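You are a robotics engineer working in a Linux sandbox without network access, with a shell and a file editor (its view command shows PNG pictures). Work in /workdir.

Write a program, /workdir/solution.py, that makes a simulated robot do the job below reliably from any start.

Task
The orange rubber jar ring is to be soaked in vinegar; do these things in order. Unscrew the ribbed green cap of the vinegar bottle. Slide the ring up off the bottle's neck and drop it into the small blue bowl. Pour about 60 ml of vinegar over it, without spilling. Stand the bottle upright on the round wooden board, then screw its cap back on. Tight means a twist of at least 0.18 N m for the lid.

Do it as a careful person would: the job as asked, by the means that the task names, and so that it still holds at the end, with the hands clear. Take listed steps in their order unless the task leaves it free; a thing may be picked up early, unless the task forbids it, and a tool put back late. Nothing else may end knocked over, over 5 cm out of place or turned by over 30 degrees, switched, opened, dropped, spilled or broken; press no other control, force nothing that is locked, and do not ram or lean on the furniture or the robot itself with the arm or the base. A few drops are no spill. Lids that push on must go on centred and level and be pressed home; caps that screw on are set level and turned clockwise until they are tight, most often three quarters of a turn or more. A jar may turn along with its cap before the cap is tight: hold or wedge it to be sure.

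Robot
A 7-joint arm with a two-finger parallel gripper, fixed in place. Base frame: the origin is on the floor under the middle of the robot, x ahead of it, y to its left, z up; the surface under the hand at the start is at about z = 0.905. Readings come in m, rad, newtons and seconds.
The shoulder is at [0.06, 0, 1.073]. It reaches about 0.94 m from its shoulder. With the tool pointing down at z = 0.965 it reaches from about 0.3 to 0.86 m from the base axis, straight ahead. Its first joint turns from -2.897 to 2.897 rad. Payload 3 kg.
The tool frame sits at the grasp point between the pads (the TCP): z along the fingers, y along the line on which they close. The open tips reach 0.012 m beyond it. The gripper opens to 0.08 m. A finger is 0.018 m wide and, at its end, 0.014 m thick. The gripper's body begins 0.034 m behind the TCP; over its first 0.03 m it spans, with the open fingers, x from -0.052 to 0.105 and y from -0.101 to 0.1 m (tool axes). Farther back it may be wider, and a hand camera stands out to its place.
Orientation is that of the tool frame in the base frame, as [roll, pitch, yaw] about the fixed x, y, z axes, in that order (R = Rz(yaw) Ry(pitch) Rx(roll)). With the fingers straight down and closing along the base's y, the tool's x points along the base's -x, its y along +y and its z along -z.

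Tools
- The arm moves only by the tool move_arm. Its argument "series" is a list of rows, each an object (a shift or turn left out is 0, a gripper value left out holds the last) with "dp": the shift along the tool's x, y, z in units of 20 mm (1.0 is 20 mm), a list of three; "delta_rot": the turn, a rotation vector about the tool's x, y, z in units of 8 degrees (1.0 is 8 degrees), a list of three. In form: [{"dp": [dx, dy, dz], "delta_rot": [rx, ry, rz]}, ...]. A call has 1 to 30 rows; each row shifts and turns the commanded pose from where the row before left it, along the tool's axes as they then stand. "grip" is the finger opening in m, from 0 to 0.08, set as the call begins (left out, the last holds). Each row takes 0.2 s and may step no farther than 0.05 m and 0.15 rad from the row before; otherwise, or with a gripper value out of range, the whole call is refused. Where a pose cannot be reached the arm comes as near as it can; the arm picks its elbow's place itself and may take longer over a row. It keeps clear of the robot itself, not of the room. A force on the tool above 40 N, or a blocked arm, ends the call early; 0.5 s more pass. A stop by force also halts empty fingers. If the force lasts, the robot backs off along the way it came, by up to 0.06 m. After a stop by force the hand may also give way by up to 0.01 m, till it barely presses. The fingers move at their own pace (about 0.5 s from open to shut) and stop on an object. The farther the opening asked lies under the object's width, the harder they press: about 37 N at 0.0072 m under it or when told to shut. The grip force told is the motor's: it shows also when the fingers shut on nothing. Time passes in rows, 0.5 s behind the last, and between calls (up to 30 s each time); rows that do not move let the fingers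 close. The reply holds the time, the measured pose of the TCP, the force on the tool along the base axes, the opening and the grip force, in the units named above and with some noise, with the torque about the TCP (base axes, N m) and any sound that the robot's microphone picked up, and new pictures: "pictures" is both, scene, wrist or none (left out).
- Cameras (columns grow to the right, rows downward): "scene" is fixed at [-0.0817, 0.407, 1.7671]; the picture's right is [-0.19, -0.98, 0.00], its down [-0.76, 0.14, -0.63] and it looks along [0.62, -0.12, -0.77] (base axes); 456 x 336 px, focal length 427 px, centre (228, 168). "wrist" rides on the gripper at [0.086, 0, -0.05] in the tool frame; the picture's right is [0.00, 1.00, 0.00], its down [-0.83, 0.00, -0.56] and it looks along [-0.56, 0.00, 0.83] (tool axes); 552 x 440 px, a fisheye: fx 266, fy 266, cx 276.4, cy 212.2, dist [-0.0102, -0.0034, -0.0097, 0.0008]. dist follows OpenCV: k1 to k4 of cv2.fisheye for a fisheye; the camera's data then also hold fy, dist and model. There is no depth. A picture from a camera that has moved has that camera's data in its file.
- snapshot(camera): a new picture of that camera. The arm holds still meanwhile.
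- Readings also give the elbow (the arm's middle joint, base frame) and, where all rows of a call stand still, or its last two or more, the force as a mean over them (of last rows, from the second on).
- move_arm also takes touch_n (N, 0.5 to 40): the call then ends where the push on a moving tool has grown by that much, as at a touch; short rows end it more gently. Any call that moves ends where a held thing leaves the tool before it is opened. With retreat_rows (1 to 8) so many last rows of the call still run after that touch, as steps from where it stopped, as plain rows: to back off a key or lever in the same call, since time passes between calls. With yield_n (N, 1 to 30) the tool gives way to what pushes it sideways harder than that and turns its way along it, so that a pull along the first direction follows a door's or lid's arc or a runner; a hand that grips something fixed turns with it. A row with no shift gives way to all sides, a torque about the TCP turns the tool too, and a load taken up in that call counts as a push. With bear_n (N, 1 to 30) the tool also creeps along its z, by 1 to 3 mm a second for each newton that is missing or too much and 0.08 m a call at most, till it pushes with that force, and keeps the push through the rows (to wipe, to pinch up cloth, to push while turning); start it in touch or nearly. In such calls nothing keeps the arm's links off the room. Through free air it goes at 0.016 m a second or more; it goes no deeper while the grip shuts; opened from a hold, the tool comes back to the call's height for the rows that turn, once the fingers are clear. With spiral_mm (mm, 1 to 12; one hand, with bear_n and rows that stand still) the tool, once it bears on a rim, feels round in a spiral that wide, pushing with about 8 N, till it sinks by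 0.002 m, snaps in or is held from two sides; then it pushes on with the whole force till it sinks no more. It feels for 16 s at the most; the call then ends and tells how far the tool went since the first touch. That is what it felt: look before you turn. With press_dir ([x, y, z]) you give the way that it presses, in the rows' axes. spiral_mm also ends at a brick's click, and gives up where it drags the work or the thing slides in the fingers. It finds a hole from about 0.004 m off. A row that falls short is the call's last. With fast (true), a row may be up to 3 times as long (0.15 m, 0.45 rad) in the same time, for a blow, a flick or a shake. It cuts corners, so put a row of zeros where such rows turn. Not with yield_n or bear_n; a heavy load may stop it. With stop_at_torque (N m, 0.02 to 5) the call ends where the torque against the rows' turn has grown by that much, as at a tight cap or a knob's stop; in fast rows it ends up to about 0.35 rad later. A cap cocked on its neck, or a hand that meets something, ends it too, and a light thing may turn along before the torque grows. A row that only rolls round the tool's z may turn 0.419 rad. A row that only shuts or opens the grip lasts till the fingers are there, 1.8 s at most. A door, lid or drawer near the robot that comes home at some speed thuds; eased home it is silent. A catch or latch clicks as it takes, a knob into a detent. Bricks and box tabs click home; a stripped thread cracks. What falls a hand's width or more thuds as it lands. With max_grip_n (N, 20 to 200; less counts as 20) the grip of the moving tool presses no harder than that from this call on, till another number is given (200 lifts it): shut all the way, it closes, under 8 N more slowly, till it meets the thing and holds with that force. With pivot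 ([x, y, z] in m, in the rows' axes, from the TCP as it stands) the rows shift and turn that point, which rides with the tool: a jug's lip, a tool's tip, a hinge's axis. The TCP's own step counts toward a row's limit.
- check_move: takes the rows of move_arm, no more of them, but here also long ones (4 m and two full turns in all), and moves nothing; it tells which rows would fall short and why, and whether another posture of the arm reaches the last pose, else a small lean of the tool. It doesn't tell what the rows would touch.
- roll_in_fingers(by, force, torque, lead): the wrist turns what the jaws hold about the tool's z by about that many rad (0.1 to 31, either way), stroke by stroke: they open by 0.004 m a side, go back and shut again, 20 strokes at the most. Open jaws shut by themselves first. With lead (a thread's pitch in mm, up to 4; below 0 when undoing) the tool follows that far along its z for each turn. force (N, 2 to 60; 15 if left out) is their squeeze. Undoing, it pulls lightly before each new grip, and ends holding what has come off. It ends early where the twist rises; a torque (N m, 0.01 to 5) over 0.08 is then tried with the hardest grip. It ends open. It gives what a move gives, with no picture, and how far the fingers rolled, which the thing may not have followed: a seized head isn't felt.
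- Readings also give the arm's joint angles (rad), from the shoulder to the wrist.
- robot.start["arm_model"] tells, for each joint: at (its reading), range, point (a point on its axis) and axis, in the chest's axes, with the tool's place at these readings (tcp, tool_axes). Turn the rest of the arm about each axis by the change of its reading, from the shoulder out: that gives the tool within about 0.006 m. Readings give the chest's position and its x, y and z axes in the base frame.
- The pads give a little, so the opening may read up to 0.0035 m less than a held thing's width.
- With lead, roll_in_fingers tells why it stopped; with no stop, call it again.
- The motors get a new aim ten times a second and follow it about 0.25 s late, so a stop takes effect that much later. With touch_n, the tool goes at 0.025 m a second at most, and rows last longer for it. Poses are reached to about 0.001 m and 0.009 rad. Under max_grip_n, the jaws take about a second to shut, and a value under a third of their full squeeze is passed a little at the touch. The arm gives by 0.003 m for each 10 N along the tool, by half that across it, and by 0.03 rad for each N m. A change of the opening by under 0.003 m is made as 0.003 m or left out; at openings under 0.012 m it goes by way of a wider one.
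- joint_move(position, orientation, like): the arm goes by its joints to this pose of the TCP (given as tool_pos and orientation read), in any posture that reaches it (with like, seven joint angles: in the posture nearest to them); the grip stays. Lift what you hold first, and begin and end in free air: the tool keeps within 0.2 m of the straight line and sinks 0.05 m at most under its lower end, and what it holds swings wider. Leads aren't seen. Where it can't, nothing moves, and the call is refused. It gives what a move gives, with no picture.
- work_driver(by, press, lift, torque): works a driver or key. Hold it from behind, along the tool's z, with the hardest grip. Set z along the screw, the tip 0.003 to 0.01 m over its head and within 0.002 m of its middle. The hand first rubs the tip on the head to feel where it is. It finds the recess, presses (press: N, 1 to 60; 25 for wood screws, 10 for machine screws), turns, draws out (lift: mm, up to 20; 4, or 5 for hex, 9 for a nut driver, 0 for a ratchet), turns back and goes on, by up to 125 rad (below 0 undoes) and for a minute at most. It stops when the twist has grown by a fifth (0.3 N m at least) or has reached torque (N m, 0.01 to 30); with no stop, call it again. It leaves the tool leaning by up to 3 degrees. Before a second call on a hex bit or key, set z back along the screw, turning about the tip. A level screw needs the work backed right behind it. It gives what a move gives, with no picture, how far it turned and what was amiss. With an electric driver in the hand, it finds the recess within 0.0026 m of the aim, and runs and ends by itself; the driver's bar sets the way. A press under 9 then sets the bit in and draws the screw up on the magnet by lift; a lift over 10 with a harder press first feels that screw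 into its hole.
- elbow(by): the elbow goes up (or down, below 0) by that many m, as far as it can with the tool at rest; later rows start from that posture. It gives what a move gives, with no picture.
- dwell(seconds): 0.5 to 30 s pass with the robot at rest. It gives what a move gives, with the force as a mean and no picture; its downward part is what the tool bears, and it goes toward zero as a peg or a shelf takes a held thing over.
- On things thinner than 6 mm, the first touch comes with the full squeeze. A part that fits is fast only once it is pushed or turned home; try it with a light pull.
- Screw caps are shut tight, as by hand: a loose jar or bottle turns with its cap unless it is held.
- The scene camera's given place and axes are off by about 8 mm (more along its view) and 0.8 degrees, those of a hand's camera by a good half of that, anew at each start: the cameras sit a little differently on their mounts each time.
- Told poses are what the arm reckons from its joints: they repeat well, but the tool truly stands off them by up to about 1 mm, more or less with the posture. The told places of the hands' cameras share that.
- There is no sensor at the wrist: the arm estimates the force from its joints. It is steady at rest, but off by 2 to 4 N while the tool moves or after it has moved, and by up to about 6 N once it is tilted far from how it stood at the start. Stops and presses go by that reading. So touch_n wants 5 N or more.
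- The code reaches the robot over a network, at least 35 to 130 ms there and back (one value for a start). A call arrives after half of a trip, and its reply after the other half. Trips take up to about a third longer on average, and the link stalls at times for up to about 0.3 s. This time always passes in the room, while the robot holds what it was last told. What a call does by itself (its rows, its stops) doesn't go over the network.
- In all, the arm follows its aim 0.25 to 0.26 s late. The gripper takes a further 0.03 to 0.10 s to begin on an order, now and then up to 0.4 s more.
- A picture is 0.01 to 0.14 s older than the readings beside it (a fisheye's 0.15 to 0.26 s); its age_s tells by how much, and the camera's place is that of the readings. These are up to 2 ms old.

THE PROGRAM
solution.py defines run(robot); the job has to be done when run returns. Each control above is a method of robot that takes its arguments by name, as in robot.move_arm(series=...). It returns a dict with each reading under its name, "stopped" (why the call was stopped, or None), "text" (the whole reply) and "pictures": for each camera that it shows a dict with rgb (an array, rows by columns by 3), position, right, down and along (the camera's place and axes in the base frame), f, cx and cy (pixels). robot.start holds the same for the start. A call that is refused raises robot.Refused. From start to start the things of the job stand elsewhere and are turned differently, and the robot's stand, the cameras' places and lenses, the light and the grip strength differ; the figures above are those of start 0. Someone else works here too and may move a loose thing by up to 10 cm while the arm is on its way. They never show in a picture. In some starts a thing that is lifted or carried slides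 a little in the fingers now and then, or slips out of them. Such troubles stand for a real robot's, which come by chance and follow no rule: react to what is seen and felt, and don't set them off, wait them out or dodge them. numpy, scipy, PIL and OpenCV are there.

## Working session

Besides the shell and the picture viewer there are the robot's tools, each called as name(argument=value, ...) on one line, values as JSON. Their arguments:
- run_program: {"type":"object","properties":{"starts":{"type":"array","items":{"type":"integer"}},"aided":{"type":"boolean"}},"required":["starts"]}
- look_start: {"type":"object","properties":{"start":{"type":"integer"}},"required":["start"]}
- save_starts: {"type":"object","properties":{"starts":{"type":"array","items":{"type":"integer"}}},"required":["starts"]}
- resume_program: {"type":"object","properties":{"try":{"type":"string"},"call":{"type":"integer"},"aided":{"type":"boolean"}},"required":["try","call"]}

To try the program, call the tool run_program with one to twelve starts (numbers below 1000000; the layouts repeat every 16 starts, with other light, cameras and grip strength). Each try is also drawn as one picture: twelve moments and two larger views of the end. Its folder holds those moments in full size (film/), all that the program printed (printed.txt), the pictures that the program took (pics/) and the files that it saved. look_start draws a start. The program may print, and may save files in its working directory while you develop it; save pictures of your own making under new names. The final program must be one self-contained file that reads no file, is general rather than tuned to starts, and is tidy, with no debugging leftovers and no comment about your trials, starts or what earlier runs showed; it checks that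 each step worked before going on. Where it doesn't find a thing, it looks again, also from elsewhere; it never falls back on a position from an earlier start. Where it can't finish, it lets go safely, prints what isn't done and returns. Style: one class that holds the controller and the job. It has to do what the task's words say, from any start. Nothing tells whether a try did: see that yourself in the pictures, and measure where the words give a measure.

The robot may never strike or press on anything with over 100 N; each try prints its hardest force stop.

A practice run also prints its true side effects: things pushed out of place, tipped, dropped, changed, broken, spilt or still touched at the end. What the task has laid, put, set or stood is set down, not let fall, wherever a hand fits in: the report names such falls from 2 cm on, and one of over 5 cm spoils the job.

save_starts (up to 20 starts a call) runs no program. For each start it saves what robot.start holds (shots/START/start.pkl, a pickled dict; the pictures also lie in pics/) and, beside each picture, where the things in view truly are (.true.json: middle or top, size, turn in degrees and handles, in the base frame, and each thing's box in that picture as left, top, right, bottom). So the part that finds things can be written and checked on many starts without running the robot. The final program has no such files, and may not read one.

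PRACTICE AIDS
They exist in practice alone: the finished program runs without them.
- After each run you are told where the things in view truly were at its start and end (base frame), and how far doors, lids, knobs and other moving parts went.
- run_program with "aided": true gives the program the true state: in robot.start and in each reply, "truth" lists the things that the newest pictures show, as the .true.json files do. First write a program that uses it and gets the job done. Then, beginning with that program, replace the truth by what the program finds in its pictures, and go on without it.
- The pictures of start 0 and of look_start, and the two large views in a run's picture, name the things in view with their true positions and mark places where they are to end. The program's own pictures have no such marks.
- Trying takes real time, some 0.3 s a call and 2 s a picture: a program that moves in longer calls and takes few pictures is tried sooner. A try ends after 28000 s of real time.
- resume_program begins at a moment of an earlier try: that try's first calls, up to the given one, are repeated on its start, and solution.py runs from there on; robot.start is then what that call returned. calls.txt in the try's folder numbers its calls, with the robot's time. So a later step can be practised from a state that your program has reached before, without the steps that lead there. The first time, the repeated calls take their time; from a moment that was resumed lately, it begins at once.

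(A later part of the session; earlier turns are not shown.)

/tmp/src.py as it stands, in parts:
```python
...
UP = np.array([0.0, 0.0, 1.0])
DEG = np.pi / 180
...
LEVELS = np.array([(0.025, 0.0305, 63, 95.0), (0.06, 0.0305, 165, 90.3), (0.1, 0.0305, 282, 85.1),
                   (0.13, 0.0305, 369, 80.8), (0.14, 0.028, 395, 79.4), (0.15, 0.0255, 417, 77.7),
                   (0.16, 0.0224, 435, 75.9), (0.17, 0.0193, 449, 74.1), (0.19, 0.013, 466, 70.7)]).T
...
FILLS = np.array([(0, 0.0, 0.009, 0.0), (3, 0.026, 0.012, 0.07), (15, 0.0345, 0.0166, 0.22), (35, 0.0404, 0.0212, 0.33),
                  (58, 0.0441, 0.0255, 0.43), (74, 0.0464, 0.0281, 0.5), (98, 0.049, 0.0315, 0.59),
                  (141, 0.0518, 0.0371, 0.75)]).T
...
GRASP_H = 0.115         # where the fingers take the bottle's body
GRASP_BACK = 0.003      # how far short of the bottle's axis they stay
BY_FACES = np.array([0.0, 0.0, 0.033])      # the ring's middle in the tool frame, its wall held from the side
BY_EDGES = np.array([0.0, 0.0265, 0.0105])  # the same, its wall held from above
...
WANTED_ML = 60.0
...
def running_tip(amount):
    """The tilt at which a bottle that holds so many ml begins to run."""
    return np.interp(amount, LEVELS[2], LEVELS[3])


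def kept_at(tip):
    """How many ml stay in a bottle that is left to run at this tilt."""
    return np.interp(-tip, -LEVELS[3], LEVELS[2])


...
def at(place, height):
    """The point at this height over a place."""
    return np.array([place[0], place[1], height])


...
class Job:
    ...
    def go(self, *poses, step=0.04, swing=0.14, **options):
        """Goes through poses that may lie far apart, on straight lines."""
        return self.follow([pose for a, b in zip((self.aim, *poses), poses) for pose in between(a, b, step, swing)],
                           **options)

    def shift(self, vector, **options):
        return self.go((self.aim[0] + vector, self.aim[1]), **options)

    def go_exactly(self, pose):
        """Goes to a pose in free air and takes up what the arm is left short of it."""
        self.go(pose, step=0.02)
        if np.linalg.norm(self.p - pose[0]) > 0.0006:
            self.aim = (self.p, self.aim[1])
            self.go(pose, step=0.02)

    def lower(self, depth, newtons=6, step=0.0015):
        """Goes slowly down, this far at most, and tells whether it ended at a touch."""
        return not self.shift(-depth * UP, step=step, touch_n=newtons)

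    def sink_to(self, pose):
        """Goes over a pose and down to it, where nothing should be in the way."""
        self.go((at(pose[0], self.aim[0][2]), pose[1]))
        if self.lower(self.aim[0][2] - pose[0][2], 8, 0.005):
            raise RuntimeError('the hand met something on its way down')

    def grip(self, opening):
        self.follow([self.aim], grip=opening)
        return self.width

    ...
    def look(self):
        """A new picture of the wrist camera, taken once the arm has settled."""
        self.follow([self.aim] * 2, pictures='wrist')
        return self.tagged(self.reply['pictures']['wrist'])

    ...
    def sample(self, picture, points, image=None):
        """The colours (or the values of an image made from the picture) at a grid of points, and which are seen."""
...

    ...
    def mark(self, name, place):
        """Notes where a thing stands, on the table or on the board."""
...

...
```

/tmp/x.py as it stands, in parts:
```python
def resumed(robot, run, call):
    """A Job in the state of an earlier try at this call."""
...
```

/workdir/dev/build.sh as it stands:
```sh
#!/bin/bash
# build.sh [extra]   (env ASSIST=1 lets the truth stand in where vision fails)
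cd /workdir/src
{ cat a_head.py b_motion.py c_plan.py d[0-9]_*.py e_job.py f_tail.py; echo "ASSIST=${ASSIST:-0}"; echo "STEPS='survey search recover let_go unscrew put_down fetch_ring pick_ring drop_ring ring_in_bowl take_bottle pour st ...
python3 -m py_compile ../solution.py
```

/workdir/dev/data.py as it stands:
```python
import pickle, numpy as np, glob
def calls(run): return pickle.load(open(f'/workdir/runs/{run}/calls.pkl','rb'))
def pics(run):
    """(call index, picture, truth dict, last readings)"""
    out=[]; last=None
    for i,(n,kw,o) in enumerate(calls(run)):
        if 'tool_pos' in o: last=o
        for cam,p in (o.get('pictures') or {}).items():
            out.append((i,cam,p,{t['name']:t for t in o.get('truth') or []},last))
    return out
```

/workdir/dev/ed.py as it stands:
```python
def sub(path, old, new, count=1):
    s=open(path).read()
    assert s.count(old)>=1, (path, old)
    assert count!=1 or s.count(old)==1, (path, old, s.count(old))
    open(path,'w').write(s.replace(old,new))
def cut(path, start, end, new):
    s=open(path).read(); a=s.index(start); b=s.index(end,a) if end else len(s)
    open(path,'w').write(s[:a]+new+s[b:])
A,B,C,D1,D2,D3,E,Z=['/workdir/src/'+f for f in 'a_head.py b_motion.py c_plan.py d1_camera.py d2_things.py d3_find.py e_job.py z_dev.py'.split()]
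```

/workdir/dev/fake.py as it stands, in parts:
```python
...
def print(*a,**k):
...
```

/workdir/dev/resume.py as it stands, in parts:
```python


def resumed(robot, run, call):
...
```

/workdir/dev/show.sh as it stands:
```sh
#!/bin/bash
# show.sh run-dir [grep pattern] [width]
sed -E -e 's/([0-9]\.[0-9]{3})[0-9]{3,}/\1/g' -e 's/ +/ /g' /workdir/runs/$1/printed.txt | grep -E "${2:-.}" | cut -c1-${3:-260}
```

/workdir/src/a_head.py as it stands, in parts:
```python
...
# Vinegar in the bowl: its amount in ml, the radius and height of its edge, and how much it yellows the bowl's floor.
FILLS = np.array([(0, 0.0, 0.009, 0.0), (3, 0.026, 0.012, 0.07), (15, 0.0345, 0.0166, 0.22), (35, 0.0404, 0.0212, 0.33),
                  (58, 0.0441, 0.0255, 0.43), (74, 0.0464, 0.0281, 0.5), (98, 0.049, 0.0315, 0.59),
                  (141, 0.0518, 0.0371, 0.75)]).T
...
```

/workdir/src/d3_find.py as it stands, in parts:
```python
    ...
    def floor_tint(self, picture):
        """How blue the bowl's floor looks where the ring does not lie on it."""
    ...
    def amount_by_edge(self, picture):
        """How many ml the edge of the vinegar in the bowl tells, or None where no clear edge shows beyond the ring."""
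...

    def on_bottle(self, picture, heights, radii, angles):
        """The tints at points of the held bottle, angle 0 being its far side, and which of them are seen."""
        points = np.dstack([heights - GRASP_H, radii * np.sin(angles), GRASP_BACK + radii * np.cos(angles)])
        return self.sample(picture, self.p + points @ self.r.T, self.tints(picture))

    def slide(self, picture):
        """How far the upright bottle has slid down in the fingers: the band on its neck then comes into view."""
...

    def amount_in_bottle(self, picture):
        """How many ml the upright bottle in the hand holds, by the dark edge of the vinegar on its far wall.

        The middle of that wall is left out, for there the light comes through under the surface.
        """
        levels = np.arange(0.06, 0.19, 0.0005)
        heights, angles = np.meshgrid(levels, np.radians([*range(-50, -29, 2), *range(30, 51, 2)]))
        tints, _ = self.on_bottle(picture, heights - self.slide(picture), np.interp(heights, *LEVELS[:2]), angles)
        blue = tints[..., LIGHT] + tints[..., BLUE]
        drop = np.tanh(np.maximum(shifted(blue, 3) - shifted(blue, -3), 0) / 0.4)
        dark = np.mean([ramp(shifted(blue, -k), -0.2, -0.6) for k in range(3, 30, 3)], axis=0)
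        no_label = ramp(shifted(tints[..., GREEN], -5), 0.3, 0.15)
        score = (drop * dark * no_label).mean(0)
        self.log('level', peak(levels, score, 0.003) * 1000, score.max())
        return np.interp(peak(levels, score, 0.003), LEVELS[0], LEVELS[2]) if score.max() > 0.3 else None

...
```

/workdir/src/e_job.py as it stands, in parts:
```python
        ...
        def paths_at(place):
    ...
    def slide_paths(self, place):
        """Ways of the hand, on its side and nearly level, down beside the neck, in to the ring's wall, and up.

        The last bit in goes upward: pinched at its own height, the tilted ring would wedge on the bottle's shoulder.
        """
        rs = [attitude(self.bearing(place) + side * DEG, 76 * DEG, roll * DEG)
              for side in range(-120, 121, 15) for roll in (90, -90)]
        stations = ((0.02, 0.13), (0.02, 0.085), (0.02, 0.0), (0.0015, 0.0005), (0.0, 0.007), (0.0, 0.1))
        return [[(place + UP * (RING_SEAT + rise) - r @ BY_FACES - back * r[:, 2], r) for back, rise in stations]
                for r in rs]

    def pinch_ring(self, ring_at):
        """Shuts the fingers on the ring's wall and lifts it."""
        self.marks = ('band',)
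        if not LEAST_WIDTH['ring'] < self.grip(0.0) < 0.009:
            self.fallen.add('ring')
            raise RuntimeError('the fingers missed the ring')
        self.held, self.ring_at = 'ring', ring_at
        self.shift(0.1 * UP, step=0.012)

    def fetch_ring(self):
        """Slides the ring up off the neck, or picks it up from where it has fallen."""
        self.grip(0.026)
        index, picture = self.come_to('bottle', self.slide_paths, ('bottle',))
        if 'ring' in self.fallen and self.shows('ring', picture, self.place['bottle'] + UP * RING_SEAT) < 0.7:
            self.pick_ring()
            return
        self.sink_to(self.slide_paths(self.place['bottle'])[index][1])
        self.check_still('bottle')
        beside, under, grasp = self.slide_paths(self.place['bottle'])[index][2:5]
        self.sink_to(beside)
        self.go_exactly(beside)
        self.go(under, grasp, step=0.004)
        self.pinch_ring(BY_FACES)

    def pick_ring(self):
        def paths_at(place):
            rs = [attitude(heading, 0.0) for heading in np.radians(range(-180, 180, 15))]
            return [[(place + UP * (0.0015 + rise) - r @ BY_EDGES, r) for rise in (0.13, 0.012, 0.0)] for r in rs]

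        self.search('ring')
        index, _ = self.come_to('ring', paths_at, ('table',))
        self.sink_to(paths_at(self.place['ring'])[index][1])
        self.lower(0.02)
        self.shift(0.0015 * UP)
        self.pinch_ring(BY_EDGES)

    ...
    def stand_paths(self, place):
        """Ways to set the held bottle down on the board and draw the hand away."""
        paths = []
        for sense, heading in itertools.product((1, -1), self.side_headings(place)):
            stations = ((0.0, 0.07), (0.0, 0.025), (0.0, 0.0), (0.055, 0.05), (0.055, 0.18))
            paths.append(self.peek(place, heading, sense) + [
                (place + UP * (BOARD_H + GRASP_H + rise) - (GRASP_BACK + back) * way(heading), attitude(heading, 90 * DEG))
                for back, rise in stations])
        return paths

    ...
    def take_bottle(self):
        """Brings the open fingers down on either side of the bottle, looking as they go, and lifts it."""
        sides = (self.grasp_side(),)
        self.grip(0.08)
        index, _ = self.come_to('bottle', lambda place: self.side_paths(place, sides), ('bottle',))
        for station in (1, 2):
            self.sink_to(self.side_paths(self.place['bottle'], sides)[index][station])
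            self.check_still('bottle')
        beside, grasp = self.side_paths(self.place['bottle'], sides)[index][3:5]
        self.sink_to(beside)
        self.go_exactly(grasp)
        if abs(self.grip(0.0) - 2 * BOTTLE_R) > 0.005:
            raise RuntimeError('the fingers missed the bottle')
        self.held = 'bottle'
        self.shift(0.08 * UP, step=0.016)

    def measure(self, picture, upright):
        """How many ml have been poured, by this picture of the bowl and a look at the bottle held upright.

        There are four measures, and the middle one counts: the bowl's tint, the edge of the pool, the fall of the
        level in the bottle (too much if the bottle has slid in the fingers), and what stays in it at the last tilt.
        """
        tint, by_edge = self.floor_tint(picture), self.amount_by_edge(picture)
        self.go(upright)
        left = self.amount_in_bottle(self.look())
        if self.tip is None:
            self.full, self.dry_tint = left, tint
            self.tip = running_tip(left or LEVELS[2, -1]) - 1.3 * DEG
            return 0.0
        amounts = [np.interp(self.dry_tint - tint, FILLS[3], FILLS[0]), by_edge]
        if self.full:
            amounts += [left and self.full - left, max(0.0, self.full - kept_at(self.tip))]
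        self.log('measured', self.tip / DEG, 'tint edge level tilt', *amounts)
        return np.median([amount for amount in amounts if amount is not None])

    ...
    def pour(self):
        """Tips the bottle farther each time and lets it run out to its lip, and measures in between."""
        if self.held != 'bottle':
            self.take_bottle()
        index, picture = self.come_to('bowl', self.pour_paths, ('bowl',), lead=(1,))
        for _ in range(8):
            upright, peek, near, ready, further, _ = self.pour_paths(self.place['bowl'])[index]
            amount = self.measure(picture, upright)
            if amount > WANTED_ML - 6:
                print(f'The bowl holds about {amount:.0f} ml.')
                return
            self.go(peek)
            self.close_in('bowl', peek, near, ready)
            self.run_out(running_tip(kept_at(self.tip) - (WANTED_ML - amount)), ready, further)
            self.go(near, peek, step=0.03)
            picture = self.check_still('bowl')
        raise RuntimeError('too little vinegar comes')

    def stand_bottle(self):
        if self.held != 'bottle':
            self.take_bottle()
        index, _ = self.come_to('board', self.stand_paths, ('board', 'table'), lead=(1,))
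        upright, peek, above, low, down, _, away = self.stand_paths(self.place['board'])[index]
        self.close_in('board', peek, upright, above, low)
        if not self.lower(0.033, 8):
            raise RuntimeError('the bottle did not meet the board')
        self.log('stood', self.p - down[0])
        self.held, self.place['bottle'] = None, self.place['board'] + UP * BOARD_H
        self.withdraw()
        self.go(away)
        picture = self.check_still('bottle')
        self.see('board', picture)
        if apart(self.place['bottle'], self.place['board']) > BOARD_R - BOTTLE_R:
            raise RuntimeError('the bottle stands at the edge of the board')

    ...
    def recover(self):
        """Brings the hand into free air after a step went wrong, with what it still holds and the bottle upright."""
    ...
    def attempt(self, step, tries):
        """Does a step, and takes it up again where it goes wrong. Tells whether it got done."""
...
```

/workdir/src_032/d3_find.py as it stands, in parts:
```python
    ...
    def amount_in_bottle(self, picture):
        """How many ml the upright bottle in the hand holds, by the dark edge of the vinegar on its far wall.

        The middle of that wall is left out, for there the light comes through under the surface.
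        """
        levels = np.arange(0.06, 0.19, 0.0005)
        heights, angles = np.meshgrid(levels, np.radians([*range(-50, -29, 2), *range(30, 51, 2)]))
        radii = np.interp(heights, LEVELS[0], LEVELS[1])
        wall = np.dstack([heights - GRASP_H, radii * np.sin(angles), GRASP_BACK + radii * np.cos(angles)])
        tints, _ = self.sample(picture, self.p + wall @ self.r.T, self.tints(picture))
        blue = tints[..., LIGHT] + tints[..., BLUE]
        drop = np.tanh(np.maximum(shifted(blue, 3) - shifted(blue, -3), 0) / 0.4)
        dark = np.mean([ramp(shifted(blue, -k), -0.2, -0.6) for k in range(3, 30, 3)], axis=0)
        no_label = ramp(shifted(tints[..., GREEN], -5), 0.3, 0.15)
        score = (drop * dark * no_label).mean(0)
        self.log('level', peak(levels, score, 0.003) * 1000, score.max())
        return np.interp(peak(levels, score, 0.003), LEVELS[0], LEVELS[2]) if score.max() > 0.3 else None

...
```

```bash
cd /workdir/dev; cp ../src/d3_find.py /tmp/d3_with_slide.py; cat > /tmp/e.py <<'E'
from ed import *
s=open(D3).read(); a=s.index('    def on_bottle('); b=s.index('    def amount_in_bottle(')
open('/workdir/dev/slide_part.py','w').write(s[a:b])
cut(D3, '    def on_bottle(', '    def amount_in_bottle(', '')
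sub(D3, '''        tints, _ = self.on_bottle(picture, heights - self.slide(picture), np.interp(heights, *LEVELS[:2]), angles)
''', '''        radii = np.interp(heights, LEVELS[0], LEVELS[1])
        wall = np.dstack([heights - GRASP_H, radii * np.sin(angles), GRASP_BACK + radii * np.cos(angles)])
        tints, _ = self.sample(picture, self.p + wall @ self.r.T, self.tints(picture))
''')
sub(E, '''        self.held = 'bottle'
        self.shift(0.08 * UP, step=0.016)
''', '''        if self.tip is None:
            self.full = self.amount_in_bottle(self.look())
        self.held = 'bottle'
        self.shift(0.08 * UP, step=0.016)
''')
cut(E, '''        tint, by_edge = self.floor_tint(picture), self.amount_by_edge(picture)''', '''        self.log('measured\'''', '''        self.go(upright)
        if self.tip is None:
            self.dry_tint, self.tip = self.floor_tint(picture), running_tip(self.full or LEVELS[2, -1]) - 0.75 * DEG
            return 0.0
        amounts = [np.interp(self.dry_tint - self.floor_tint(picture), FILLS[3], FILLS[0]), self.amount_by_edge(picture)]
        if self.full:
            left = self.amount_in_bottle(self.look())
            amounts += [left and self.full - left, max(0.0, self.full - kept_at(self.tip))]
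''')
sub(E, "kept_at(self.tip) - (WANTED_ML - amount)), ready", "kept_at(self.tip) - 0.85 * (WANTED_ML - amount)), ready")
sub(A, "(3, 0.026, 0.012, 0.07), (15, 0.0345, 0.0166, 0.22), (35, 0.0404, 0.0212, 0.33),\n                  (58, 0.0441, 0.0255, 0.43), (74, 0.0464, 0.0281, 0.5)",
       "(3, 0.026, 0.012, 0.06), (15, 0.0345, 0.0166, 0.19), (35, 0.0404, 0.0212, 0.305),\n                  (58, 0.0441, 0.0255, 0.42), (74, 0.0464, 0.0281, 0.5)")
sub(E, "stations = ((0.0, 0.07), (0.0, 0.025), (0.0, 0.0),", "stations = ((0.0, 0.07), (0.0, 0.032), (0.0, 0.0),")
sub(E, "self.lower(0.033, 8)", "self.lower(0.04, 8)")
E
PYTHONPATH=. python3 /tmp/e.py; ./build.sh; sed -n '/def take_bottle/,/def stand_bottle/p' ../src/e_job.py
```

```text
    def take_bottle(self):
        """Brings the open fingers down on either side of the bottle, looking as they go, and lifts it."""
        sides = (self.grasp_side(),)
        self.grip(0.08)
        index, _ = self.come_to('bottle', lambda place: self.side_paths(place, sides), ('bottle',))
        for station in (1, 2):
            self.sink_to(self.side_paths(self.place['bottle'], sides)[index][station])
            self.check_still('bottle')
        beside, grasp = self.side_paths(self.place['bottle'], sides)[index][3:5]
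        self.sink_to(beside)
        self.go_exactly(grasp)
        if abs(self.grip(0.0) - 2 * BOTTLE_R) > 0.005:
            raise RuntimeError('the fingers missed the bottle')
        if self.tip is None:
            self.full = self.amount_in_bottle(self.look())
        self.held = 'bottle'
        self.shift(0.08 * UP, step=0.016)

    def measure(self, picture, upright):
        """How many ml have been poured, by this picture of the bowl and a look at the bottle held upright.

        There are four measures, and the middle one counts: the bowl's tint, the edge of the pool, the fall of the
        level in the bottle (too much if the bottle has slid in the fingers), and what stays in it at the last tilt.
        """
        self.go(upright)
        if self.tip is None:
            self.dry_tint, self.tip = self.floor_tint(picture), running_tip(self.full or LEVELS[2, -1]) - 0.75 * DEG
            return 0.0
        amounts = [np.interp(self.dry_tint - self.floor_tint(picture), FILLS[3], FILLS[0]), self.amount_by_edge(picture)]
        if self.full:
            left = self.amount_in_bottle(self.look())
            amounts += [left and self.full - left, max(0.0, self.full - kept_at(self.tip))]
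        self.log('measured', self.tip / DEG, 'tint edge level tilt', *amounts)
        return np.median([amount for amount in amounts if amount is not None])

    def run_out(self, tip, ready, further):
        """Tips the bottle till the wrist, which sticks a little, reads this tilt; lets it run out and tips it back."""
        hand, r = ready
        sense = np.sign(unturn(r.T @ further[1])[2])
        for extra in np.radians([-6, 0.1, 0.25, 0.4, 0.55]):
            self.go((hand, r @ turn([0, 0, sense * (tip + extra - READY_TIP)])))
            self.log('nudged', tip / DEG, extra / DEG, np.arccos(self.r[2, 0]) / DEG)
            if np.arccos(self.r[2, 0]) > tip - 0.15 * DEG:
                break
        self.note(self.robot.dwell(seconds=9))
        self.tip = np.arccos(self.r[2, 0])
        self.log('tipped', tip / DEG, self.tip / DEG)
        self.go(ready)

    def pour(self):
        """Tips the bottle farther each time and lets it run out to its lip, and measures in between."""
        if self.held != 'bottle':
            self.take_bottle()
        index, picture = self.come_to('bowl', self.pour_paths, ('bowl',), lead=(1,))
        for _ in range(8):
            upright, peek, near, ready, further, _ = self.pour_paths(self.place['bowl'])[index]
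            amount = self.measure(picture, upright)
            if amount > WANTED_ML - 6:
                print(f'The bowl holds about {amount:.0f} ml.')
                return
            self.go(peek)
            self.close_in('bowl', peek, near, ready)
            self.run_out(running_tip(kept_at(self.tip) - 0.85 * (WANTED_ML - amount)), ready, further)
            self.go(near, peek, step=0.03)
            picture = self.check_still('bowl')
        raise RuntimeError('too little vinegar comes')

    def stand_bottle(self):
```

```bash
cd /workdir; grep -l "left the" runs/*/printed.txt | while read f; do echo "$(basename $(dirname $f)): $(grep -E 'Trouble|Not done|job is done' $f | cut -c1-60 | tr '\n' '|' | cut -c1-200)"; done; dev/show.sh 044_start119 . 220 | sed -n '/left the tool/,/>> take_bottle/p' | sed -E 's/ F \[[^]]*\]//' | head -50
```

```text
006_start1: 
007_start1: 
008_start1: 
009_start17: 
009_start9: 
010_start1: 
014_start1: 
014_start10: 
014_start4: 
016_start34: 
016_start35: 
016_start38: 
016_start39: 
016_start46: 
026_start50: Trouble: the arm was stopped: stopped in row 1: the force on|Trouble: it found no way there; nothing moved.|The job is done.|
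026_start51: Trouble: the arm was stopped: stopped in row 3: the held thi|
026_start54: Trouble: the bottle is not to be seen.|Trouble: the bottle is not to be seen.|Trouble: the bottle is not to be seen.|Trouble: the ring did not come along.|Trouble: the bottle is not to be seen.|Troubl
026_start55: The job is done.|
026_start58: Trouble: the arm was stopped: stopped in row 5: the held thi|
027_start54: 
030_start58: Trouble: the ring left the fingers.|Trouble: the fingers missed the ring.|Trouble: the fingers missed the ring.|Trouble: the fingers missed the ring.|Trouble: the fingers missed the ring.|Trouble: the
031_start51: Trouble: the bottle left the fingers.|The job is done.|
037_start111: Trouble: the bottle left the fingers.|The job is done.|
044_start115: Trouble: the bottle left the fingers.|The job is done.|
044_start119: Trouble: the cap left the fingers.|The job is done.|
 [109] move_arm stopped in row 3: the held thing left the tool; the commanded pose is now the measured one
[109] 161.4s !!RAISED put_down RuntimeError('the cap left the fingers') | p [ 0.5775 -0.1172 0.9761] w 0.0 25.9 con[0.622, 0.07, 1.021] y139 t0 lid[0.562, -0.146, 0.914] y49 t0 rub[0.622, 0.07, 1.078] 
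Trouble: the cap left the fingers.
[109] 161.4s >> recover [-0.21 0.07 -0.01 2.24 0. 0.83 0.03] | p [ 0.5775 -0.1172 0.9761] w 0.0 25.9 con[0.622, 0.07, 1.021] y139 t0 lid[0.562, -0.146, 0.914] y49 t0 rub[0.622, 0.07, 1.078] y139 t0
[115] 167.7s >> seek_cap [-0.21 -0.02 -0.01 2.17 0. 0.99 0.03] | p [ 0.5775 -0.1173 1.0413] w 0.08 0.1 con[0.622, 0.07, 1.021] y139 t0 lid[0.562, -0.146, 0.914] y49 t0 rub[0.622, 0.07, 1.078] y139 t0
 [119] spot cap w n1 reach 0.015 score 0.65 err [ 1.9 13.8] [ 0.5639 -0.1322 0.905 ]
 [119] spot cap w n1 reach 0.130 score 1.60 err [-0.7 -0.9] [ 0.5613 -0.1469 0.905 ]
 [121] spot cap w n1 reach 0.015 score 1.60 err [0.1 1. ] [ 0.5621 -0.145 0.905 ]
[121] 175.9s cap spans 30.0 30.733 90 | p [ 0.5613 -0.2327 1.005 ] w 0.08 0.0 con[0.622, 0.07, 1.021] y139 t0 lid[0.562, -0.146, 0.914] y49 t0 rub[0.622, 0.07, 1.078] y139 t0
[124] 180.8s probed True [-0.2223 -0.0423 -8.0415] | p [ 0.6089 -0.145 0.935 ] w 0.08 0.0 con[0.622, 0.07, 1.021] y139 t0 lid[0.562, -0.146, 0.914] y49 t0 rub[0.622, 0.07, 1.078] y139 t0
 [126] spot cap w n1 reach 0.015 score 1.60 err [-2. -2.9] [ 0.56 -0.1489 0.905 ]
[126] 182.7s >> fetch_ring [-0.21 0.19 -0.05 2.12 0.01 0.83 1.3 ] | p [ 0.6086 -0.1451 0.9646] w 0.08 0.1 con[0.622, 0.07, 1.021] y139 t0 lid[0.562, -0.146, 0.914] y49 t0 rub[0.622, 0.07, 1.078] y139 
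 [131] spot bottle w n1 reach 0.015 score 1.51 err [-0.9 0.9] [0.6211 0.0709 0.905 ]
 [134] spot bottle w n1 reach 0.015 score 1.43 err [-0.6 0.8] [0.6214 0.0708 0.905 ]
[141] 207.0s >> drop_ring [ 0.46 -0.13 0.04 2.21 -1.42 1.32 0.47] | p [0.602 0.0958 1.1934] w 0.0021 32.4 con[0.622, 0.07, 1.021] y139 t0 lid[0.562, -0.146, 0.914] y49 t0 rub[0.625, 0.066, 1.184] y13
 [144] spot bowl w n1 reach 0.015 score 1.88 err [-1.4 0.2] [0.6976 0.2212 0.905 ]
 [146] spot bowl w n1 reach 0.015 score 1.69 err [-1.3 0.5] [0.6977 0.2215 0.905 ]
[150] 220.3s >> ring_in_bowl [ 0.18 0.25 0.4 1.74 -0.96 1.17 0.17] | p [0.6806 0.2377 1.1289] w 0.026 0.2 con[0.622, 0.07, 1.021] y139 t0 rub[0.691, 0.226, 0.919] y152 t11
 [152] spot bowl w n1 reach 0.015 score 1.88 err [-1.1 -0.1] [0.6979 0.2209 0.905 ]
 [152] spot ring w n1 reach 0.025 score 2.17 err [-0.6 0.1] [0.6904 0.2261 0.915 ]
[152] 222.3s >> pour [ 0.18 0.25 0.4 1.74 -0.96 1.17 0.18] | p [0.6807 0.2376 1.1288] w 0.026 0.0 con[0.622, 0.07, 1.021] y139 t0 rub[0.691, 0.226, 0.919] y152 t11
[152] 222.3s >> take_bottle [ 0.18 0.25 0.4 1.74 -0.96 1.17 0.18] | p [0.6807 0.2376 1.1288] w 0.026 0.0 con[0.622, 0.07, 1.021] y139 t0 rub[0.691, 0.226, 0.919] y152 t11
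```

```bash
cd /workdir/dev; cat > t_ringheld.py <<'E'
from data import *
import sys, os
from scipy.spatial.transform import Rotation
for pre in sys.argv[1:]:
  for d in sorted(glob.glob(f'/workdir/runs/{pre}*')):
    run=os.path.basename(d)
    if not os.path.exists(d+'/calls.pkl'): continue
    C=calls(run); last=None; out=[]
    for i,(n,kw,o) in enumerate(C):
        if o.get('grasp_force',0)>15 and o['grip_width']<0.008:
            for t in o.get('truth') or []:
                if t['name']=='rubber jar seal':
                    r=Rotation.from_euler('xyz',o['orientation']).as_matrix()
                    c=(np.array(t['centre'])-o['tool_pos'])@r*1000
                    if last is None or np.abs(c-last).max()>2.0:
                        out.append('%d:%s w%.1f'%(i,np.round(c).astype(int),o['grip_width']*1000)); last=c
    if out: print(run,' '.join(out)[:200])
E
python3 t_ringheld.py 026 030 031 033 037 044 | head -50
```

```text
026_start51 122:[ -89 -224 -237] w0.0
030_start58 151:[-1 -1 39] w1.6 152:[-1 17 44] w0.0 172:[ 0 -2 40] w0.0 252:[-1 -8 38] w0.0 253:[-2 -2 40] w0.0
030_start65 111:[ 0  1 39] w1.9
030_start67 179:[ 0  0 38] w2.1
030_start71 93:[ 1  1 35] w2.0
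031_start51 144:[-2  2 35] w2.3 149:[-1 -1 36] w2.3
031_start58 148:[-1 -2 38] w1.6 152:[-1  0 38] w1.6
033_start100 112:[-1  1 33] w2.3
033_start101 96:[-1  1 37] w2.0
033_start102 135:[ 2 -2 32] w2.0 139:[ 2  0 32] w2.0 168:[ 5  1 33] w2.0
033_start104 93:[ 3  1 35] w2.1 94:[ 2 -1 35] w1.8
033_start106 145:[-1 -1 35] w2.1
037_start102 129:[ 0 -2 34] w2.4 132:[-1  0 34] w2.4
037_start105 93:[ 1  1 35] w2.4
037_start107 91:[ 1  1 34] w2.1
037_start108 94:[ 2  2 34] w2.6 95:[ 1  0 34] w2.3
037_start109 107:[ 0 -2 36] w2.4
037_start110 96:[ 0  0 37] w1.8
037_start111 122:[-1 -1 37] w2.2
037_start112 105:[ 0  1 34] w2.4
044_start115 175:[ 1 -1 34] w2.2 178:[ 2  1 35] w2.2
044_start116 131:[-1  0 36] w2.0
044_start119 109:[   5  193 -102] w0.0 140:[ 0  0 40] w2.1
044_start122 223:[ 0  2 37] w1.8
044_start123 91:[ 1  0 33] w2.2
044_start124 93:[ 1  0 36] w2.2
044_start125 90:[-1 -1 38] w1.7
044_start126 93:[ 1 -3 39] w2.2 94:[ 1  0 39] w2.2
```

```bash
cd /workdir/dev; cat > t_ringheld2.py <<'E'
from data import *
import sys, os
from scipy.spatial.transform import Rotation
for pre in sys.argv[1:]:
  for d in sorted(glob.glob(f'/workdir/runs/{pre}*')):
    run=os.path.basename(d)
    if not os.path.exists(d+'/calls.pkl'): continue
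    C=calls(run)
    ks=[i for i,(n,kw,o) in enumerate(C) if kw.get('grip')==0.0 and 0.0008<o['grip_width']<0.008]
    if not ks: continue
    out=[]
    for i in range(ks[0]-2,ks[0]+2):
        o=C[i][2]; T={t['name']:t for t in o.get('truth') or []}
        if 'rubber jar seal' not in T or 'condiment bottle' not in T: out.append('?'); continue
        r=Rotation.from_euler('xyz',o['orientation']).as_matrix(); a=r[:,2]*[1,1,0]; a/=np.linalg.norm(a)
        b=np.array(T['condiment bottle']['centre']); g=np.array(T['rubber jar seal']['centre'])
        out.append('hand %.1f z%.1f ring %.1f z%.1f t%d w%.1f'%((b-o['tool_pos'])@a*1000,(o['tool_pos'][2]-0.905)*1000,(g-b)@a*1000,(g[2]-0.905)*1000,T['rubber jar seal']['tilt'],o['grip_width']*1000))
    print(run,' | '.join(out[1:3]))
E
python3 t_ringheld2.py 033 037 044 | head -50
```

```text
033_start100 hand 31.4 z180.0 ring 0.0 z173.0 t0 w25.7 | hand 31.4 z180.1 ring 1.0 z173.0 t12 w2.3
033_start101 hand 34.6 z181.6 ring 0.0 z173.0 t0 w26.1 | hand 34.4 z182.0 ring 1.4 z174.0 t13 w2.0
033_start102 hand 31.5 z178.9 ring 0.0 z173.0 t0 w26.2 | hand 30.6 z178.5 ring 1.2 z173.0 t9 w2.0
033_start104 hand 32.9 z180.9 ring 1.0 z173.0 t1 w25.5 | hand 32.6 z180.9 ring 2.0 z174.0 t10 w2.1
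033_start106 hand 32.2 z180.1 ring 0.0 z173.0 t0 w26.0 | hand 32.4 z180.3 ring 2.0 z173.0 t11 w2.1
037_start102 hand 32.6 z179.0 ring 0.0 z173.0 t0 w26.2 | hand 31.6 z179.2 ring 2.0 z173.0 t10 w2.4
037_start105 hand 32.9 z181.1 ring 0.0 z173.0 t0 w26.4 | hand 32.9 z181.2 ring 1.4 z174.0 t12 w2.4
037_start107 hand 31.7 z181.2 ring 0.0 z173.0 t0 w26.0 | hand 31.6 z181.3 ring 1.4 z174.0 t12 w2.1
037_start108 hand 32.1 z179.8 ring 1.4 z173.0 t0 w25.5 | hand 31.1 z179.1 ring 2.2 z173.0 t9 w2.6
037_start109 hand 33.8 z180.6 ring 0.0 z173.0 t0 w25.6 | hand 33.7 z180.9 ring 1.4 z174.0 t11 w2.4
037_start110 hand 34.3 z182.9 ring 0.0 z173.0 t0 w26.0 | hand 34.2 z182.7 ring 2.2 z174.0 t12 w1.8
037_start111 hand 33.8 z183.8 ring 0.0 z173.0 t0 w26.3 | hand 33.9 z183.8 ring 1.4 z174.0 t14 w2.2
037_start112 hand 31.7 z180.6 ring 0.9 z173.0 t0 w25.6 | hand 30.8 z180.5 ring 2.2 z173.0 t12 w2.4
044_start115 hand 31.0 z186.4 ring 0.0 z173.0 t2 w26.2 | hand 30.1 z186.6 ring 3.0 z177.0 t17 w2.2
044_start116 hand 32.4 z187.7 ring 0.0 z173.0 t4 w26.1 | hand 32.5 z187.6 ring 2.9 z179.0 t14 w2.0
044_start119 hand 32.9 z187.4 ring 1.4 z173.0 t3 w25.8 | hand 34.7 z188.0 ring 3.6 z178.0 t15 w2.1
044_start122 hand 33.1 z188.0 ring 1.0 z173.0 t4 w26.1 | hand 32.7 z188.0 ring 3.0 z177.0 t18 w1.8
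044_start123 hand 30.2 z187.0 ring 0.7 z173.0 t3 w26.0 | hand 28.7 z187.0 ring 2.8 z179.0 t14 w2.2
044_start124 hand 32.8 z188.1 ring 0.0 z173.0 t4 w26.3 | hand 32.5 z188.1 ring 2.7 z179.0 t16 w2.2
044_start125 hand 32.6 z189.6 ring 0.7 z173.0 t7 w25.6 | hand 33.3 z189.4 ring 3.6 z179.0 t15 w1.7
044_start126 hand 33.1 z189.8 ring 0.8 z173.0 t5 w26.3 | hand 33.3 z189.9 ring 3.6 z178.0 t17 w2.2
```

```bash
cd /workdir/dev; cat > /tmp/e.py <<'E'
from ed import *
sub(E, "stations = ((0.02, 0.13), (0.02, 0.085), (0.02, 0.0), (0.0015, 0.0005), (0.0, 0.007), (0.0, 0.1))",
       "stations = ((0.02, 0.13), (0.02, 0.085), (0.02, 0.0), (0.001, 0.0), (-0.002, 0.0075), (0.001, 0.02), (0.001, 0.1))")
sub(E, '''    def pinch_ring(self, ring_at):
        """Shuts the fingers on the ring's wall and lifts it."""''', '''    def pinch_ring(self, ring_at, *poses):
        """Shuts the fingers on the ring's wall and lifts it through these poses."""''')
sub(E, "        self.shift(0.1 * UP, step=0.012)\n\n    def fetch_ring", "        self.go(*poses, step=0.01)\n\n    def fetch_ring")
sub(E, "beside, under, grasp = self.slide_paths(self.place['bottle'])[index][2:5]", "beside, under, grasp, *lift = self.slide_paths(self.place['bottle'])[index][2:]")
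sub(E, "self.pinch_ring(BY_FACES)", "self.pinch_ring(BY_FACES, *lift)")
sub(E, '''        self.sink_to(paths_at(self.place['ring'])[index][1])
''', '''        hover, low, _ = paths_at(self.place['ring'])[index]
        self.sink_to(low)
''')
sub(E, "self.pinch_ring(BY_EDGES)", "self.pinch_ring(BY_EDGES, hover)")
E
PYTHONPATH=. python3 /tmp/e.py; cd ..; sed -n '/def slide_paths/,/def drop_paths/p' src/e_job.py
cat dev/resume.py > /tmp/x.py; cat >> /tmp/x.py <<'E'

def run(robot):
    """Ring slips over the table: drop it on purpose at a free place, then let the job recover."""
    job = resumed(robot, '037_start112', 103)
    job.aim = (job.p, job.r)
    paths = job.slide_paths(job.place['bottle'])
    index = int(np.argmax([np.trace(p[0][1].T @ job.r) for p in paths]))
    beside, under, grasp, *lift = paths[index][2:]
    job.go_exactly(beside); job.go(under, grasp, step=0.004); job.log('grasp')
    job.pinch_ring(BY_FACES, *lift); job.log('lifted')
    job.shift(-0.08 * at(job.r[:, 2], 0))
    job.grip(0.02); job.held = None; job.mark('ring', job.p); job.fallen.add('ring'); job.log('dropped')
    job.recover()
    print(job.attempt(job.move_ring, 6))
E
dev/build.sh /tmp/x.py
```

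```text
    def slide_paths(self, place):
        """Ways of the hand, on its side and nearly level, down beside the neck, in to the ring's wall, and up.

        The last bit in goes upward: pinched at its own height, the tilted ring would wedge on the bottle's shoulder.
        """
        rs = [attitude(self.bearing(place) + side * DEG, 76 * DEG, roll * DEG)
              for side in range(-120, 121, 15) for roll in (90, -90)]
        stations = ((0.02, 0.13), (0.02, 0.085), (0.02, 0.0), (0.001, 0.0), (-0.002, 0.0075), (0.001, 0.02), (0.001, 0.1))
        return [[(place + UP * (RING_SEAT + rise) - r @ BY_FACES - back * r[:, 2], r) for back, rise in stations]
                for r in rs]

    def pinch_ring(self, ring_at, *poses):
        """Shuts the fingers on the ring's wall and lifts it through these poses."""
        self.marks = ('band',)
        if not LEAST_WIDTH['ring'] < self.grip(0.0) < 0.009:
            self.fallen.add('ring')
            raise RuntimeError('the fingers missed the ring')
        self.held, self.ring_at = 'ring', ring_at
        self.go(*poses, step=0.01)

    def fetch_ring(self):
        """Slides the ring up off the neck, or picks it up from where it has fallen."""
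        self.grip(0.026)
        index, picture = self.come_to('bottle', self.slide_paths, ('bottle',))
        if 'ring' in self.fallen and self.shows('ring', picture, self.place['bottle'] + UP * RING_SEAT) < 0.7:
            self.pick_ring()
            return
        self.sink_to(self.slide_paths(self.place['bottle'])[index][1])
        self.check_still('bottle')
        beside, under, grasp, *lift = self.slide_paths(self.place['bottle'])[index][2:]
        self.sink_to(beside)
        self.go_exactly(beside)
        self.go(under, grasp, step=0.004)
        self.pinch_ring(BY_FACES, *lift)

    def pick_ring(self):
        def paths_at(place):
            rs = [attitude(heading, 0.0) for heading in np.radians(range(-180, 180, 15))]
            return [[(place + UP * (0.0015 + rise) - r @ BY_EDGES, r) for rise in (0.13, 0.012, 0.0)] for r in rs]

        self.search('ring')
        index, _ = self.come_to('ring', paths_at, ('table',))
        hover, low, _ = paths_at(self.place['ring'])[index]
        self.sink_to(low)
        self.lower(0.02)
        self.shift(0.0015 * UP)
        self.pinch_ring(BY_EDGES, hover)

    def drop_paths(self, place):
```

resume_program(try="037_start112", call=103, aided=true)

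```text
start 112: the program ran to its end; ended at 303 s after 98 calls; force stops 0; side effects: none; picture: runs/045_start112/film.png
truly, at the start (base frame, m): condiment bottle middle [0.482, 0.576, 1.021], turned -107.0 degrees; rubber jar seal middle [0.482, 0.576, 1.077], turned -107.0 degrees; small bowl middle [0.363, 0.515, 0.938], turned -133.0 degrees; round cheese board middle [0.537, 0.178, 0.912], turned 72.0 degrees
truly, at the end (base frame, m): condiment bottle middle [0.482, 0.578, 1.021], turned -94.0 degrees; rubber jar seal middle [0.364, 0.516, 0.913], turned -51.0 degrees; small bowl middle [0.363, 0.515, 0.938], turned -133.0 degrees; round cheese board middle [0.537, 0.178, 0.912], turned 72.0 degrees; lid middle [0.551, 0.404, 0.914], turned -67.0 degrees
.46, 1.037] y-39 t178
   [90] spot bowl w n1 reach 0.015 score 1.87 err [0.1 1. ] [0.3631 0.516  0.9059]
   [92] spot bowl w n1 reach 0.015 score 1.64 err [-0.   1.7] [0.363  0.5167 0.9059]
[96] 298.5s >> ring_in_bowl [ 0.78  0.16  0.24  1.75 -0.04  1.24 -0.28] | p [0.3889 0.5103 1.1161] F [0.1, 0.0, 0.9] w 0.0256 0.0 con[0.482, 0.578, 1.021] y-94 t0 lid[0.551, 0.404, 0.914] y-67 t0 rub[0.364, 0.516, 0.913] y-51 t180
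   [98] spot bowl w n1 reach 0.015 score 1.88 err [0.5 1.4] [0.3635 0.5164 0.9059]
   [98] spot ring w n1 reach 0.025 score 2.27 err [-1.1  1.4] [0.3629 0.5174 0.9159]
True
cpu 3
```

```bash
cd /workdir; dev/show.sh 045_start112 . 250 | sed -E 's/lid\[[^]]*\] y-?[0-9]+ t[0-9]+//; s/ F \[[^]]*\]//' | head -70
```

```text
[3] 151.3s grasp | p [0.4936 0.5498 1.0934] w 0.0256 0.0 con[0.481, 0.578, 1.022] y-94 t0  rub[0.481, 0.579, 1.078] y-95 t5
[5] 154.8s lifted | p [0.4938 0.5474 1.186 ] w 0.0022 36.1 con[0.482, 0.578, 1.021] y-94 t0  rub[0.481, 0.578, 1.177] y-95 t15
 [7] move_arm heard: thud
[7] 156.8s dropped | p [0.5254 0.4761 1.186 ] w 0.0203 0.0 con[0.482, 0.578, 1.021] y-94 t0  rub[0.596, 0.447, 0.919] y-10 t158
[7] 156.8s >> recover [ 0.56 0.25 -0.05 1.76 1.4 1.39 -0.42] | p [0.5254 0.4761 1.186 ] w 0.0203 0.0 con[0.482, 0.578, 1.021] y-94 t0  rub[0.596, 0.447, 0.919] y-10 t158
[13] 162.6s >> ring_in_bowl [ 0.49 0.2 -0.09 1.71 1.35 1.5 -0.34] | p [0.5464 0.4263 1.2392] w 0.0795 0.1 con[0.482, 0.578, 1.021] y-94 t0  rub[0.585, 0.442, 0.906] y-38 t180
 [15] spot bowl w n1 reach 0.015 score 1.86 err [0.6 0.4] [0.3636 0.5154 0.9059]
 [15] spot ring w n1 reach 0.025 score 0.23 err [-210.8 52.9] [0.3742 0.4949 0.9159]
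[15] 165.2s >> fetch_ring [ 0.98 0.1 -0.2 1.9 0.85 1.29 -0.32] | p [0.3802 0.4983 1.1286] w 0.0795 0.0 con[0.482, 0.578, 1.021] y-94 t0  rub[0.585, 0.442, 0.906] y-38 t180
 [18] spot bottle w n1 reach 0.015 score 1.40 err [-0.4 1. ] [0.4816 0.579 0.9059]
[18] 169.0s >> pick_ring [ 0.59 0.26 0.04 1.68 1.4 1.29 -0.32] | p [0.5023 0.5309 1.221 ] w 0.0258 0.1 con[0.482, 0.578, 1.021] y-94 t0  rub[0.585, 0.442, 0.906] y-38 t180
[18] 169.0s >> search [ 0.59 0.26 0.04 1.68 1.4 1.29 -0.32] ring | p [0.5023 0.5309 1.221 ] w 0.0258 0.1 con[0.482, 0.578, 1.021] y-94 t0  rub[0.585, 0.442, 0.906] y-38 t180
 [25] spot ring w n1 reach 0.150 score 2.20 err [0.5 1.1] [0.5855 0.4431 0.9059]
 [25] spot ring w n1 reach 0.150 score 2.19 err [-0.3 0.9] [0.5847 0.4429 0.9059]
 [25] spot ring w n1 reach 0.150 score 2.19 err [-0.7 2. ] [0.5843 0.444 0.9059]
 [25] spot ring SCENE n1 reach 0.150 score 1.59 err [-14.9 15.7] [0.5701 0.4577 0.9059]
 [27] spot ring w n1 reach 0.015 score 2.19 err [-0.6 0.9] [0.5844 0.4429 0.9059]
[32] 194.8s !!RAISED pick_ring RuntimeError('the fingers missed the ring') | p [0.5912 0.4173 0.919 ] w 0.0094 35.8 con[0.482, 0.578, 1.021] y-94 t0  rub[0.585, 0.44, 0.91] y-41 t177
Trouble: the fingers missed the ring.
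[32] 194.8s >> recover [ 0.43 0.56 0.27 1.69 -0.18 0.91 0.52] | p [0.5912 0.4173 0.919 ] w 0.0094 35.8 con[0.482, 0.578, 1.021] y-94 t0  rub[0.585, 0.44, 0.91] y-41 t177
[38] 200.9s >> ring_in_bowl [ 0.42 0.48 0.29 1.65 -0.15 1.03 0.5 ] | p [0.5909 0.4171 0.9841] w 0.0797 0.0 con[0.482, 0.578, 1.021] y-94 t0  rub[0.583, 0.453, 0.906] y-45 t180
 [41] spot bowl w n1 reach 0.015 score 1.84 err [-0.4 0.9] [0.3626 0.5159 0.9059]
 [41] spot ring w n1 reach 0.025 score 0.27 err [-240.8 56. ] [0.3422 0.509 0.9159]
[41] 205.2s >> fetch_ring [ 1.06 0.09 0.24 1.92 -0.86 1.27 0.31] | p [0.3409 0.5215 1.1295] w 0.0797 0.1 con[0.482, 0.578, 1.021] y-94 t0  rub[0.583, 0.453, 0.906] y-45 t180
 [45] spot bottle w n1 reach 0.015 score 1.46 err [-0.4 1.1] [0.4816 0.5791 0.9059]
[45] 212.3s >> pick_ring [ 0.55 0.26 0.09 1.68 1.39 1.28 -0.32] | p [0.5024 0.5323 1.2212] w 0.0266 0.1 con[0.482, 0.578, 1.021] y-94 t0  rub[0.583, 0.453, 0.906] y-45 t180
[45] 212.3s >> search [ 0.55 0.26 0.09 1.68 1.39 1.28 -0.32] ring | p [0.5024 0.5323 1.2212] w 0.0266 0.1 con[0.482, 0.578, 1.021] y-94 t0  rub[0.583, 0.453, 0.906] y-45 t180
 [52] spot ring w n1 reach 0.150 score 2.20 err [-0.1 0.9] [0.5829 0.4539 0.9059]
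 [52] spot ring w n1 reach 0.150 score 2.20 err [-0.5 0.7] [0.5825 0.4537 0.9059]
 [52] spot ring w n1 reach 0.150 score 2.19 err [-0.8 1.3] [0.5822 0.4543 0.9059]
 [52] spot ring SCENE n1 reach 0.150 score 1.31 err [-15.9 17.5] [0.5671 0.4705 0.9059]
 [54] spot ring w n1 reach 0.015 score 2.20 err [-1.2 0.7] [0.5818 0.4537 0.9059]
[59] 238.7s !!RAISED pick_ring RuntimeError('the fingers missed the ring') | p [0.6005 0.4348 0.9189] w 0.0104 36.5 con[0.482, 0.578, 1.021] y-94 t0  rub[0.583, 0.451, 0.909] y-46 t178
Trouble: the fingers missed the ring.
[59] 238.7s >> recover [ 0.46 0.62 0.26 1.6 -0.19 0.95 0. ] | p [0.6005 0.4348 0.9189] w 0.0104 36.5 con[0.482, 0.578, 1.021] y-94 t0  rub[0.583, 0.451, 0.909] y-46 t178
[65] 244.5s >> ring_in_bowl [ 0.45 0.54 0.28 1.55 -0.16 1.08 -0.01] | p [0.6001 0.4349 0.9849] w 0.08 0.1 con[0.482, 0.578, 1.021] y-94 t0  rub[0.574, 0.461, 0.906] y-46 t180
 [68] spot bowl w n1 reach 0.015 score 1.84 err [-0.5 0.5] [0.3625 0.5155 0.9059]
 [68] spot ring w n1 reach 0.025 score 0.31 err [-226.8 40.8] [0.3472 0.5018 0.9159]
[68] 248.8s >> fetch_ring [ 1.06 0.09 0.24 1.91 -0.86 1.27 0.31] | p [0.3403 0.522 1.1295] w 0.08 0.0 con[0.482, 0.578, 1.021] y-94 t0  rub[0.574, 0.461, 0.906] y-46 t180
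 [72] spot bottle w n1 reach 0.015 score 1.44 err [-0.3 1.3] [0.4817 0.5793 0.9059]
[72] 255.7s >> pick_ring [ 0.56 0.26 0.08 1.68 1.39 1.28 -0.31] | p [0.5025 0.5323 1.2212] w 0.0258 0.1 con[0.482, 0.578, 1.021] y-94 t0  rub[0.574, 0.461, 0.906] y-46 t180
[72] 255.7s >> search [ 0.56 0.26 0.08 1.68 1.39 1.28 -0.31] ring | p [0.5025 0.5323 1.2212] w 0.0258 0.1 con[0.482, 0.578, 1.021] y-94 t0  rub[0.574, 0.461, 0.906] y-46 t180
 [79] spot ring w n1 reach 0.150 score 2.21 err [-0.1 1.1] [0.5739 0.4621 0.9059]
 [79] spot ring w n1 reach 0.150 score 2.20 err [-0.8 0.9] [0.5732 0.4619 0.9059]
 [79] spot ring w n1 reach 0.150 score 2.20 err [-0.6 1.5] [0.5734 0.4625 0.9059]
 [79] spot ring SCENE n1 reach 0.150 score 1.11 err [-14.8 17.1] [0.5592 0.4781 0.9059]
 [81] spot ring w n1 reach 0.015 score 2.20 err [-1.1 0.4] [0.5729 0.4614 0.9059]
[87] 285.9s >> drop_ring [ 0.48 0.53 0.3 1.4 -0.16 1.23 -0.52] | p [0.5986 0.4544 1.0473] w 0.0066 36.0 con[0.482, 0.578, 1.021] y-94 t0  rub[0.576, 0.46, 1.037] y-39 t178
 [90] spot bowl w n1 reach 0.015 score 1.87 err [0.1 1. ] [0.3631 0.516 0.9059]
 [92] spot bowl w n1 reach 0.015 score 1.64 err [-0. 1.7] [0.363 0.5167 0.9059]
[96] 298.5s >> ring_in_bowl [ 0.78 0.16 0.24 1.75 -0.04 1.24 -0.28] | p [0.3889 0.5103 1.1161] w 0.0256 0.0 con[0.482, 0.578, 1.021] y-94 t0  rub[0.364, 0.516, 0.913] y-51 t180
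 [98] spot bowl w n1 reach 0.015 score 1.88 err [0.5 1.4] [0.3635 0.5164 0.9059]
 [98] spot ring w n1 reach 0.025 score 2.27 err [-1.1 1.4] [0.3629 0.5174 0.9159]
True
cpu 3
```

```bash
cd /workdir; sed -i "s/self.grip(0.0) < 0.009:/self.grip(0.0) < 0.013:/" src/e_job.py; grep -H "MOVED" runs/*/printed.txt | cut -c1-170 | head -20; cd dev; cat > t_moved.py <<'E'
from data import *
import sys,os
for d in sorted(glob.glob('/workdir/runs/*')):
    run=os.path.basename(d)
    if not os.path.exists(d+'/calls.pkl') or run[:3]<'014': continue
    try: C=calls(run)
    except Exception: continue
    last={}
    for i,(n,kw,o) in enumerate(C):
        for t in o.get('truth') or []:
            c=np.array(t['centre']); nm=t['name']
            if nm in last and nm in ('condiment bottle','small bowl','round cheese board','lid'):
                c0,i0=last[nm]; held=any(C[k][2].get('grasp_force',0)>10 for k in range(i0,i+1)) and nm in ('condiment bottle','lid')
                if not held and np.linalg.norm(c-c0)>0.025: print(run,i0,i,n,nm,c0,c)
            last[nm]=(c,i)
E
python3 t_moved.py | head -30
```

```text
runs/016_start35/printed.txt:   [95] !!MOVED small bowl [0.397, 0.52, 0.938] -> [0.337, 0.522, 0.938]
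runs/016_start35/printed.txt:   [96] !!MOVED small bowl [0.337, 0.522, 0.938] -> [0.327, 0.522, 0.938]
runs/031_start51/printed.txt:   [134] !!MOVED small bowl [0.397, 0.52, 0.938] -> [0.36, 0.603, 0.938]
016_start35 94 95 move_arm small bowl [0.397 0.52  0.938] [0.337 0.522 0.938]
031_start51 133 134 joint_move small bowl [0.397 0.52  0.938] [0.36  0.603 0.938]
```

```bash
cd /workdir; cp -r src src_045; cat > dev/final.sh <<'E'
#!/bin/bash
cd /workdir/src
cat a_head.py b_motion.py c_plan.py d[0-9]_*.py e_job.py f_tail.py | grep -v '^ *self\.log(' > ../solution.py
python3 -m py_compile ../solution.py
E
chmod +x dev/final.sh; dev/final.sh; python3 -m pyflakes solution.py 2>&1 | head; python3 -m pycodestyle --max-line-length=125 solution.py 2>&1 | head; awk 'length>120{print FILENAME": "FNR": "length}' solution.py | head -40; python3 - <<'E'
import ast,re
s=open('/workdir/solution.py').read(); t=ast.parse(s)
names=[]
for n in ast.walk(t):
    if isinstance(n,ast.FunctionDef): names.append(n.name)
for n in t.body:
    if isinstance(n,ast.Assign):
        for x in ast.walk(n.targets[0]):
            if isinstance(x,ast.Name): names.append(x.id)
for n in set(names):
    if len(re.findall(r'\b'+n+r'\b',s))<2: print('unused',n)
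for f in ast.walk(t):
    if isinstance(f,ast.FunctionDef):
        st={x.id for x in ast.walk(f) if isinstance(x,ast.Name) and isinstance(x.ctx,ast.Store)}|{a.arg for a in f.args.args}
        ld={x.id for x in ast.walk(f) if isinstance(x,ast.Name) and isinstance(x.ctx,ast.Load)}
        if st-ld-{'_'}: print(f.name,st-ld-{'_'})
attrs=set(re.findall(r'self\.(\w+)',s))
for a in attrs:
    if len(re.findall(r'\b'+a+r'\b',s))<2: print('attr',a)
E
wc -l solution.py
```

```text
python3.13: No module named pyflakes
python3.13: No module named pycodestyle
solution.py: 34: 121
solution.py: 179: 122
solution.py: 401: 123
solution.py: 751: 123
solution.py: 959: 122
solution.py: 986: 121
solution.py: 1050: 125
solution.py: 1142: 126
solution.py: 1159: 122
solution.py: 1260: 123
solution.py: 1303: 121
unused BOTTLE_H
unused __init__
probe_paths {'self'}
stand_bottle {'down'}
1407 solution.py
```

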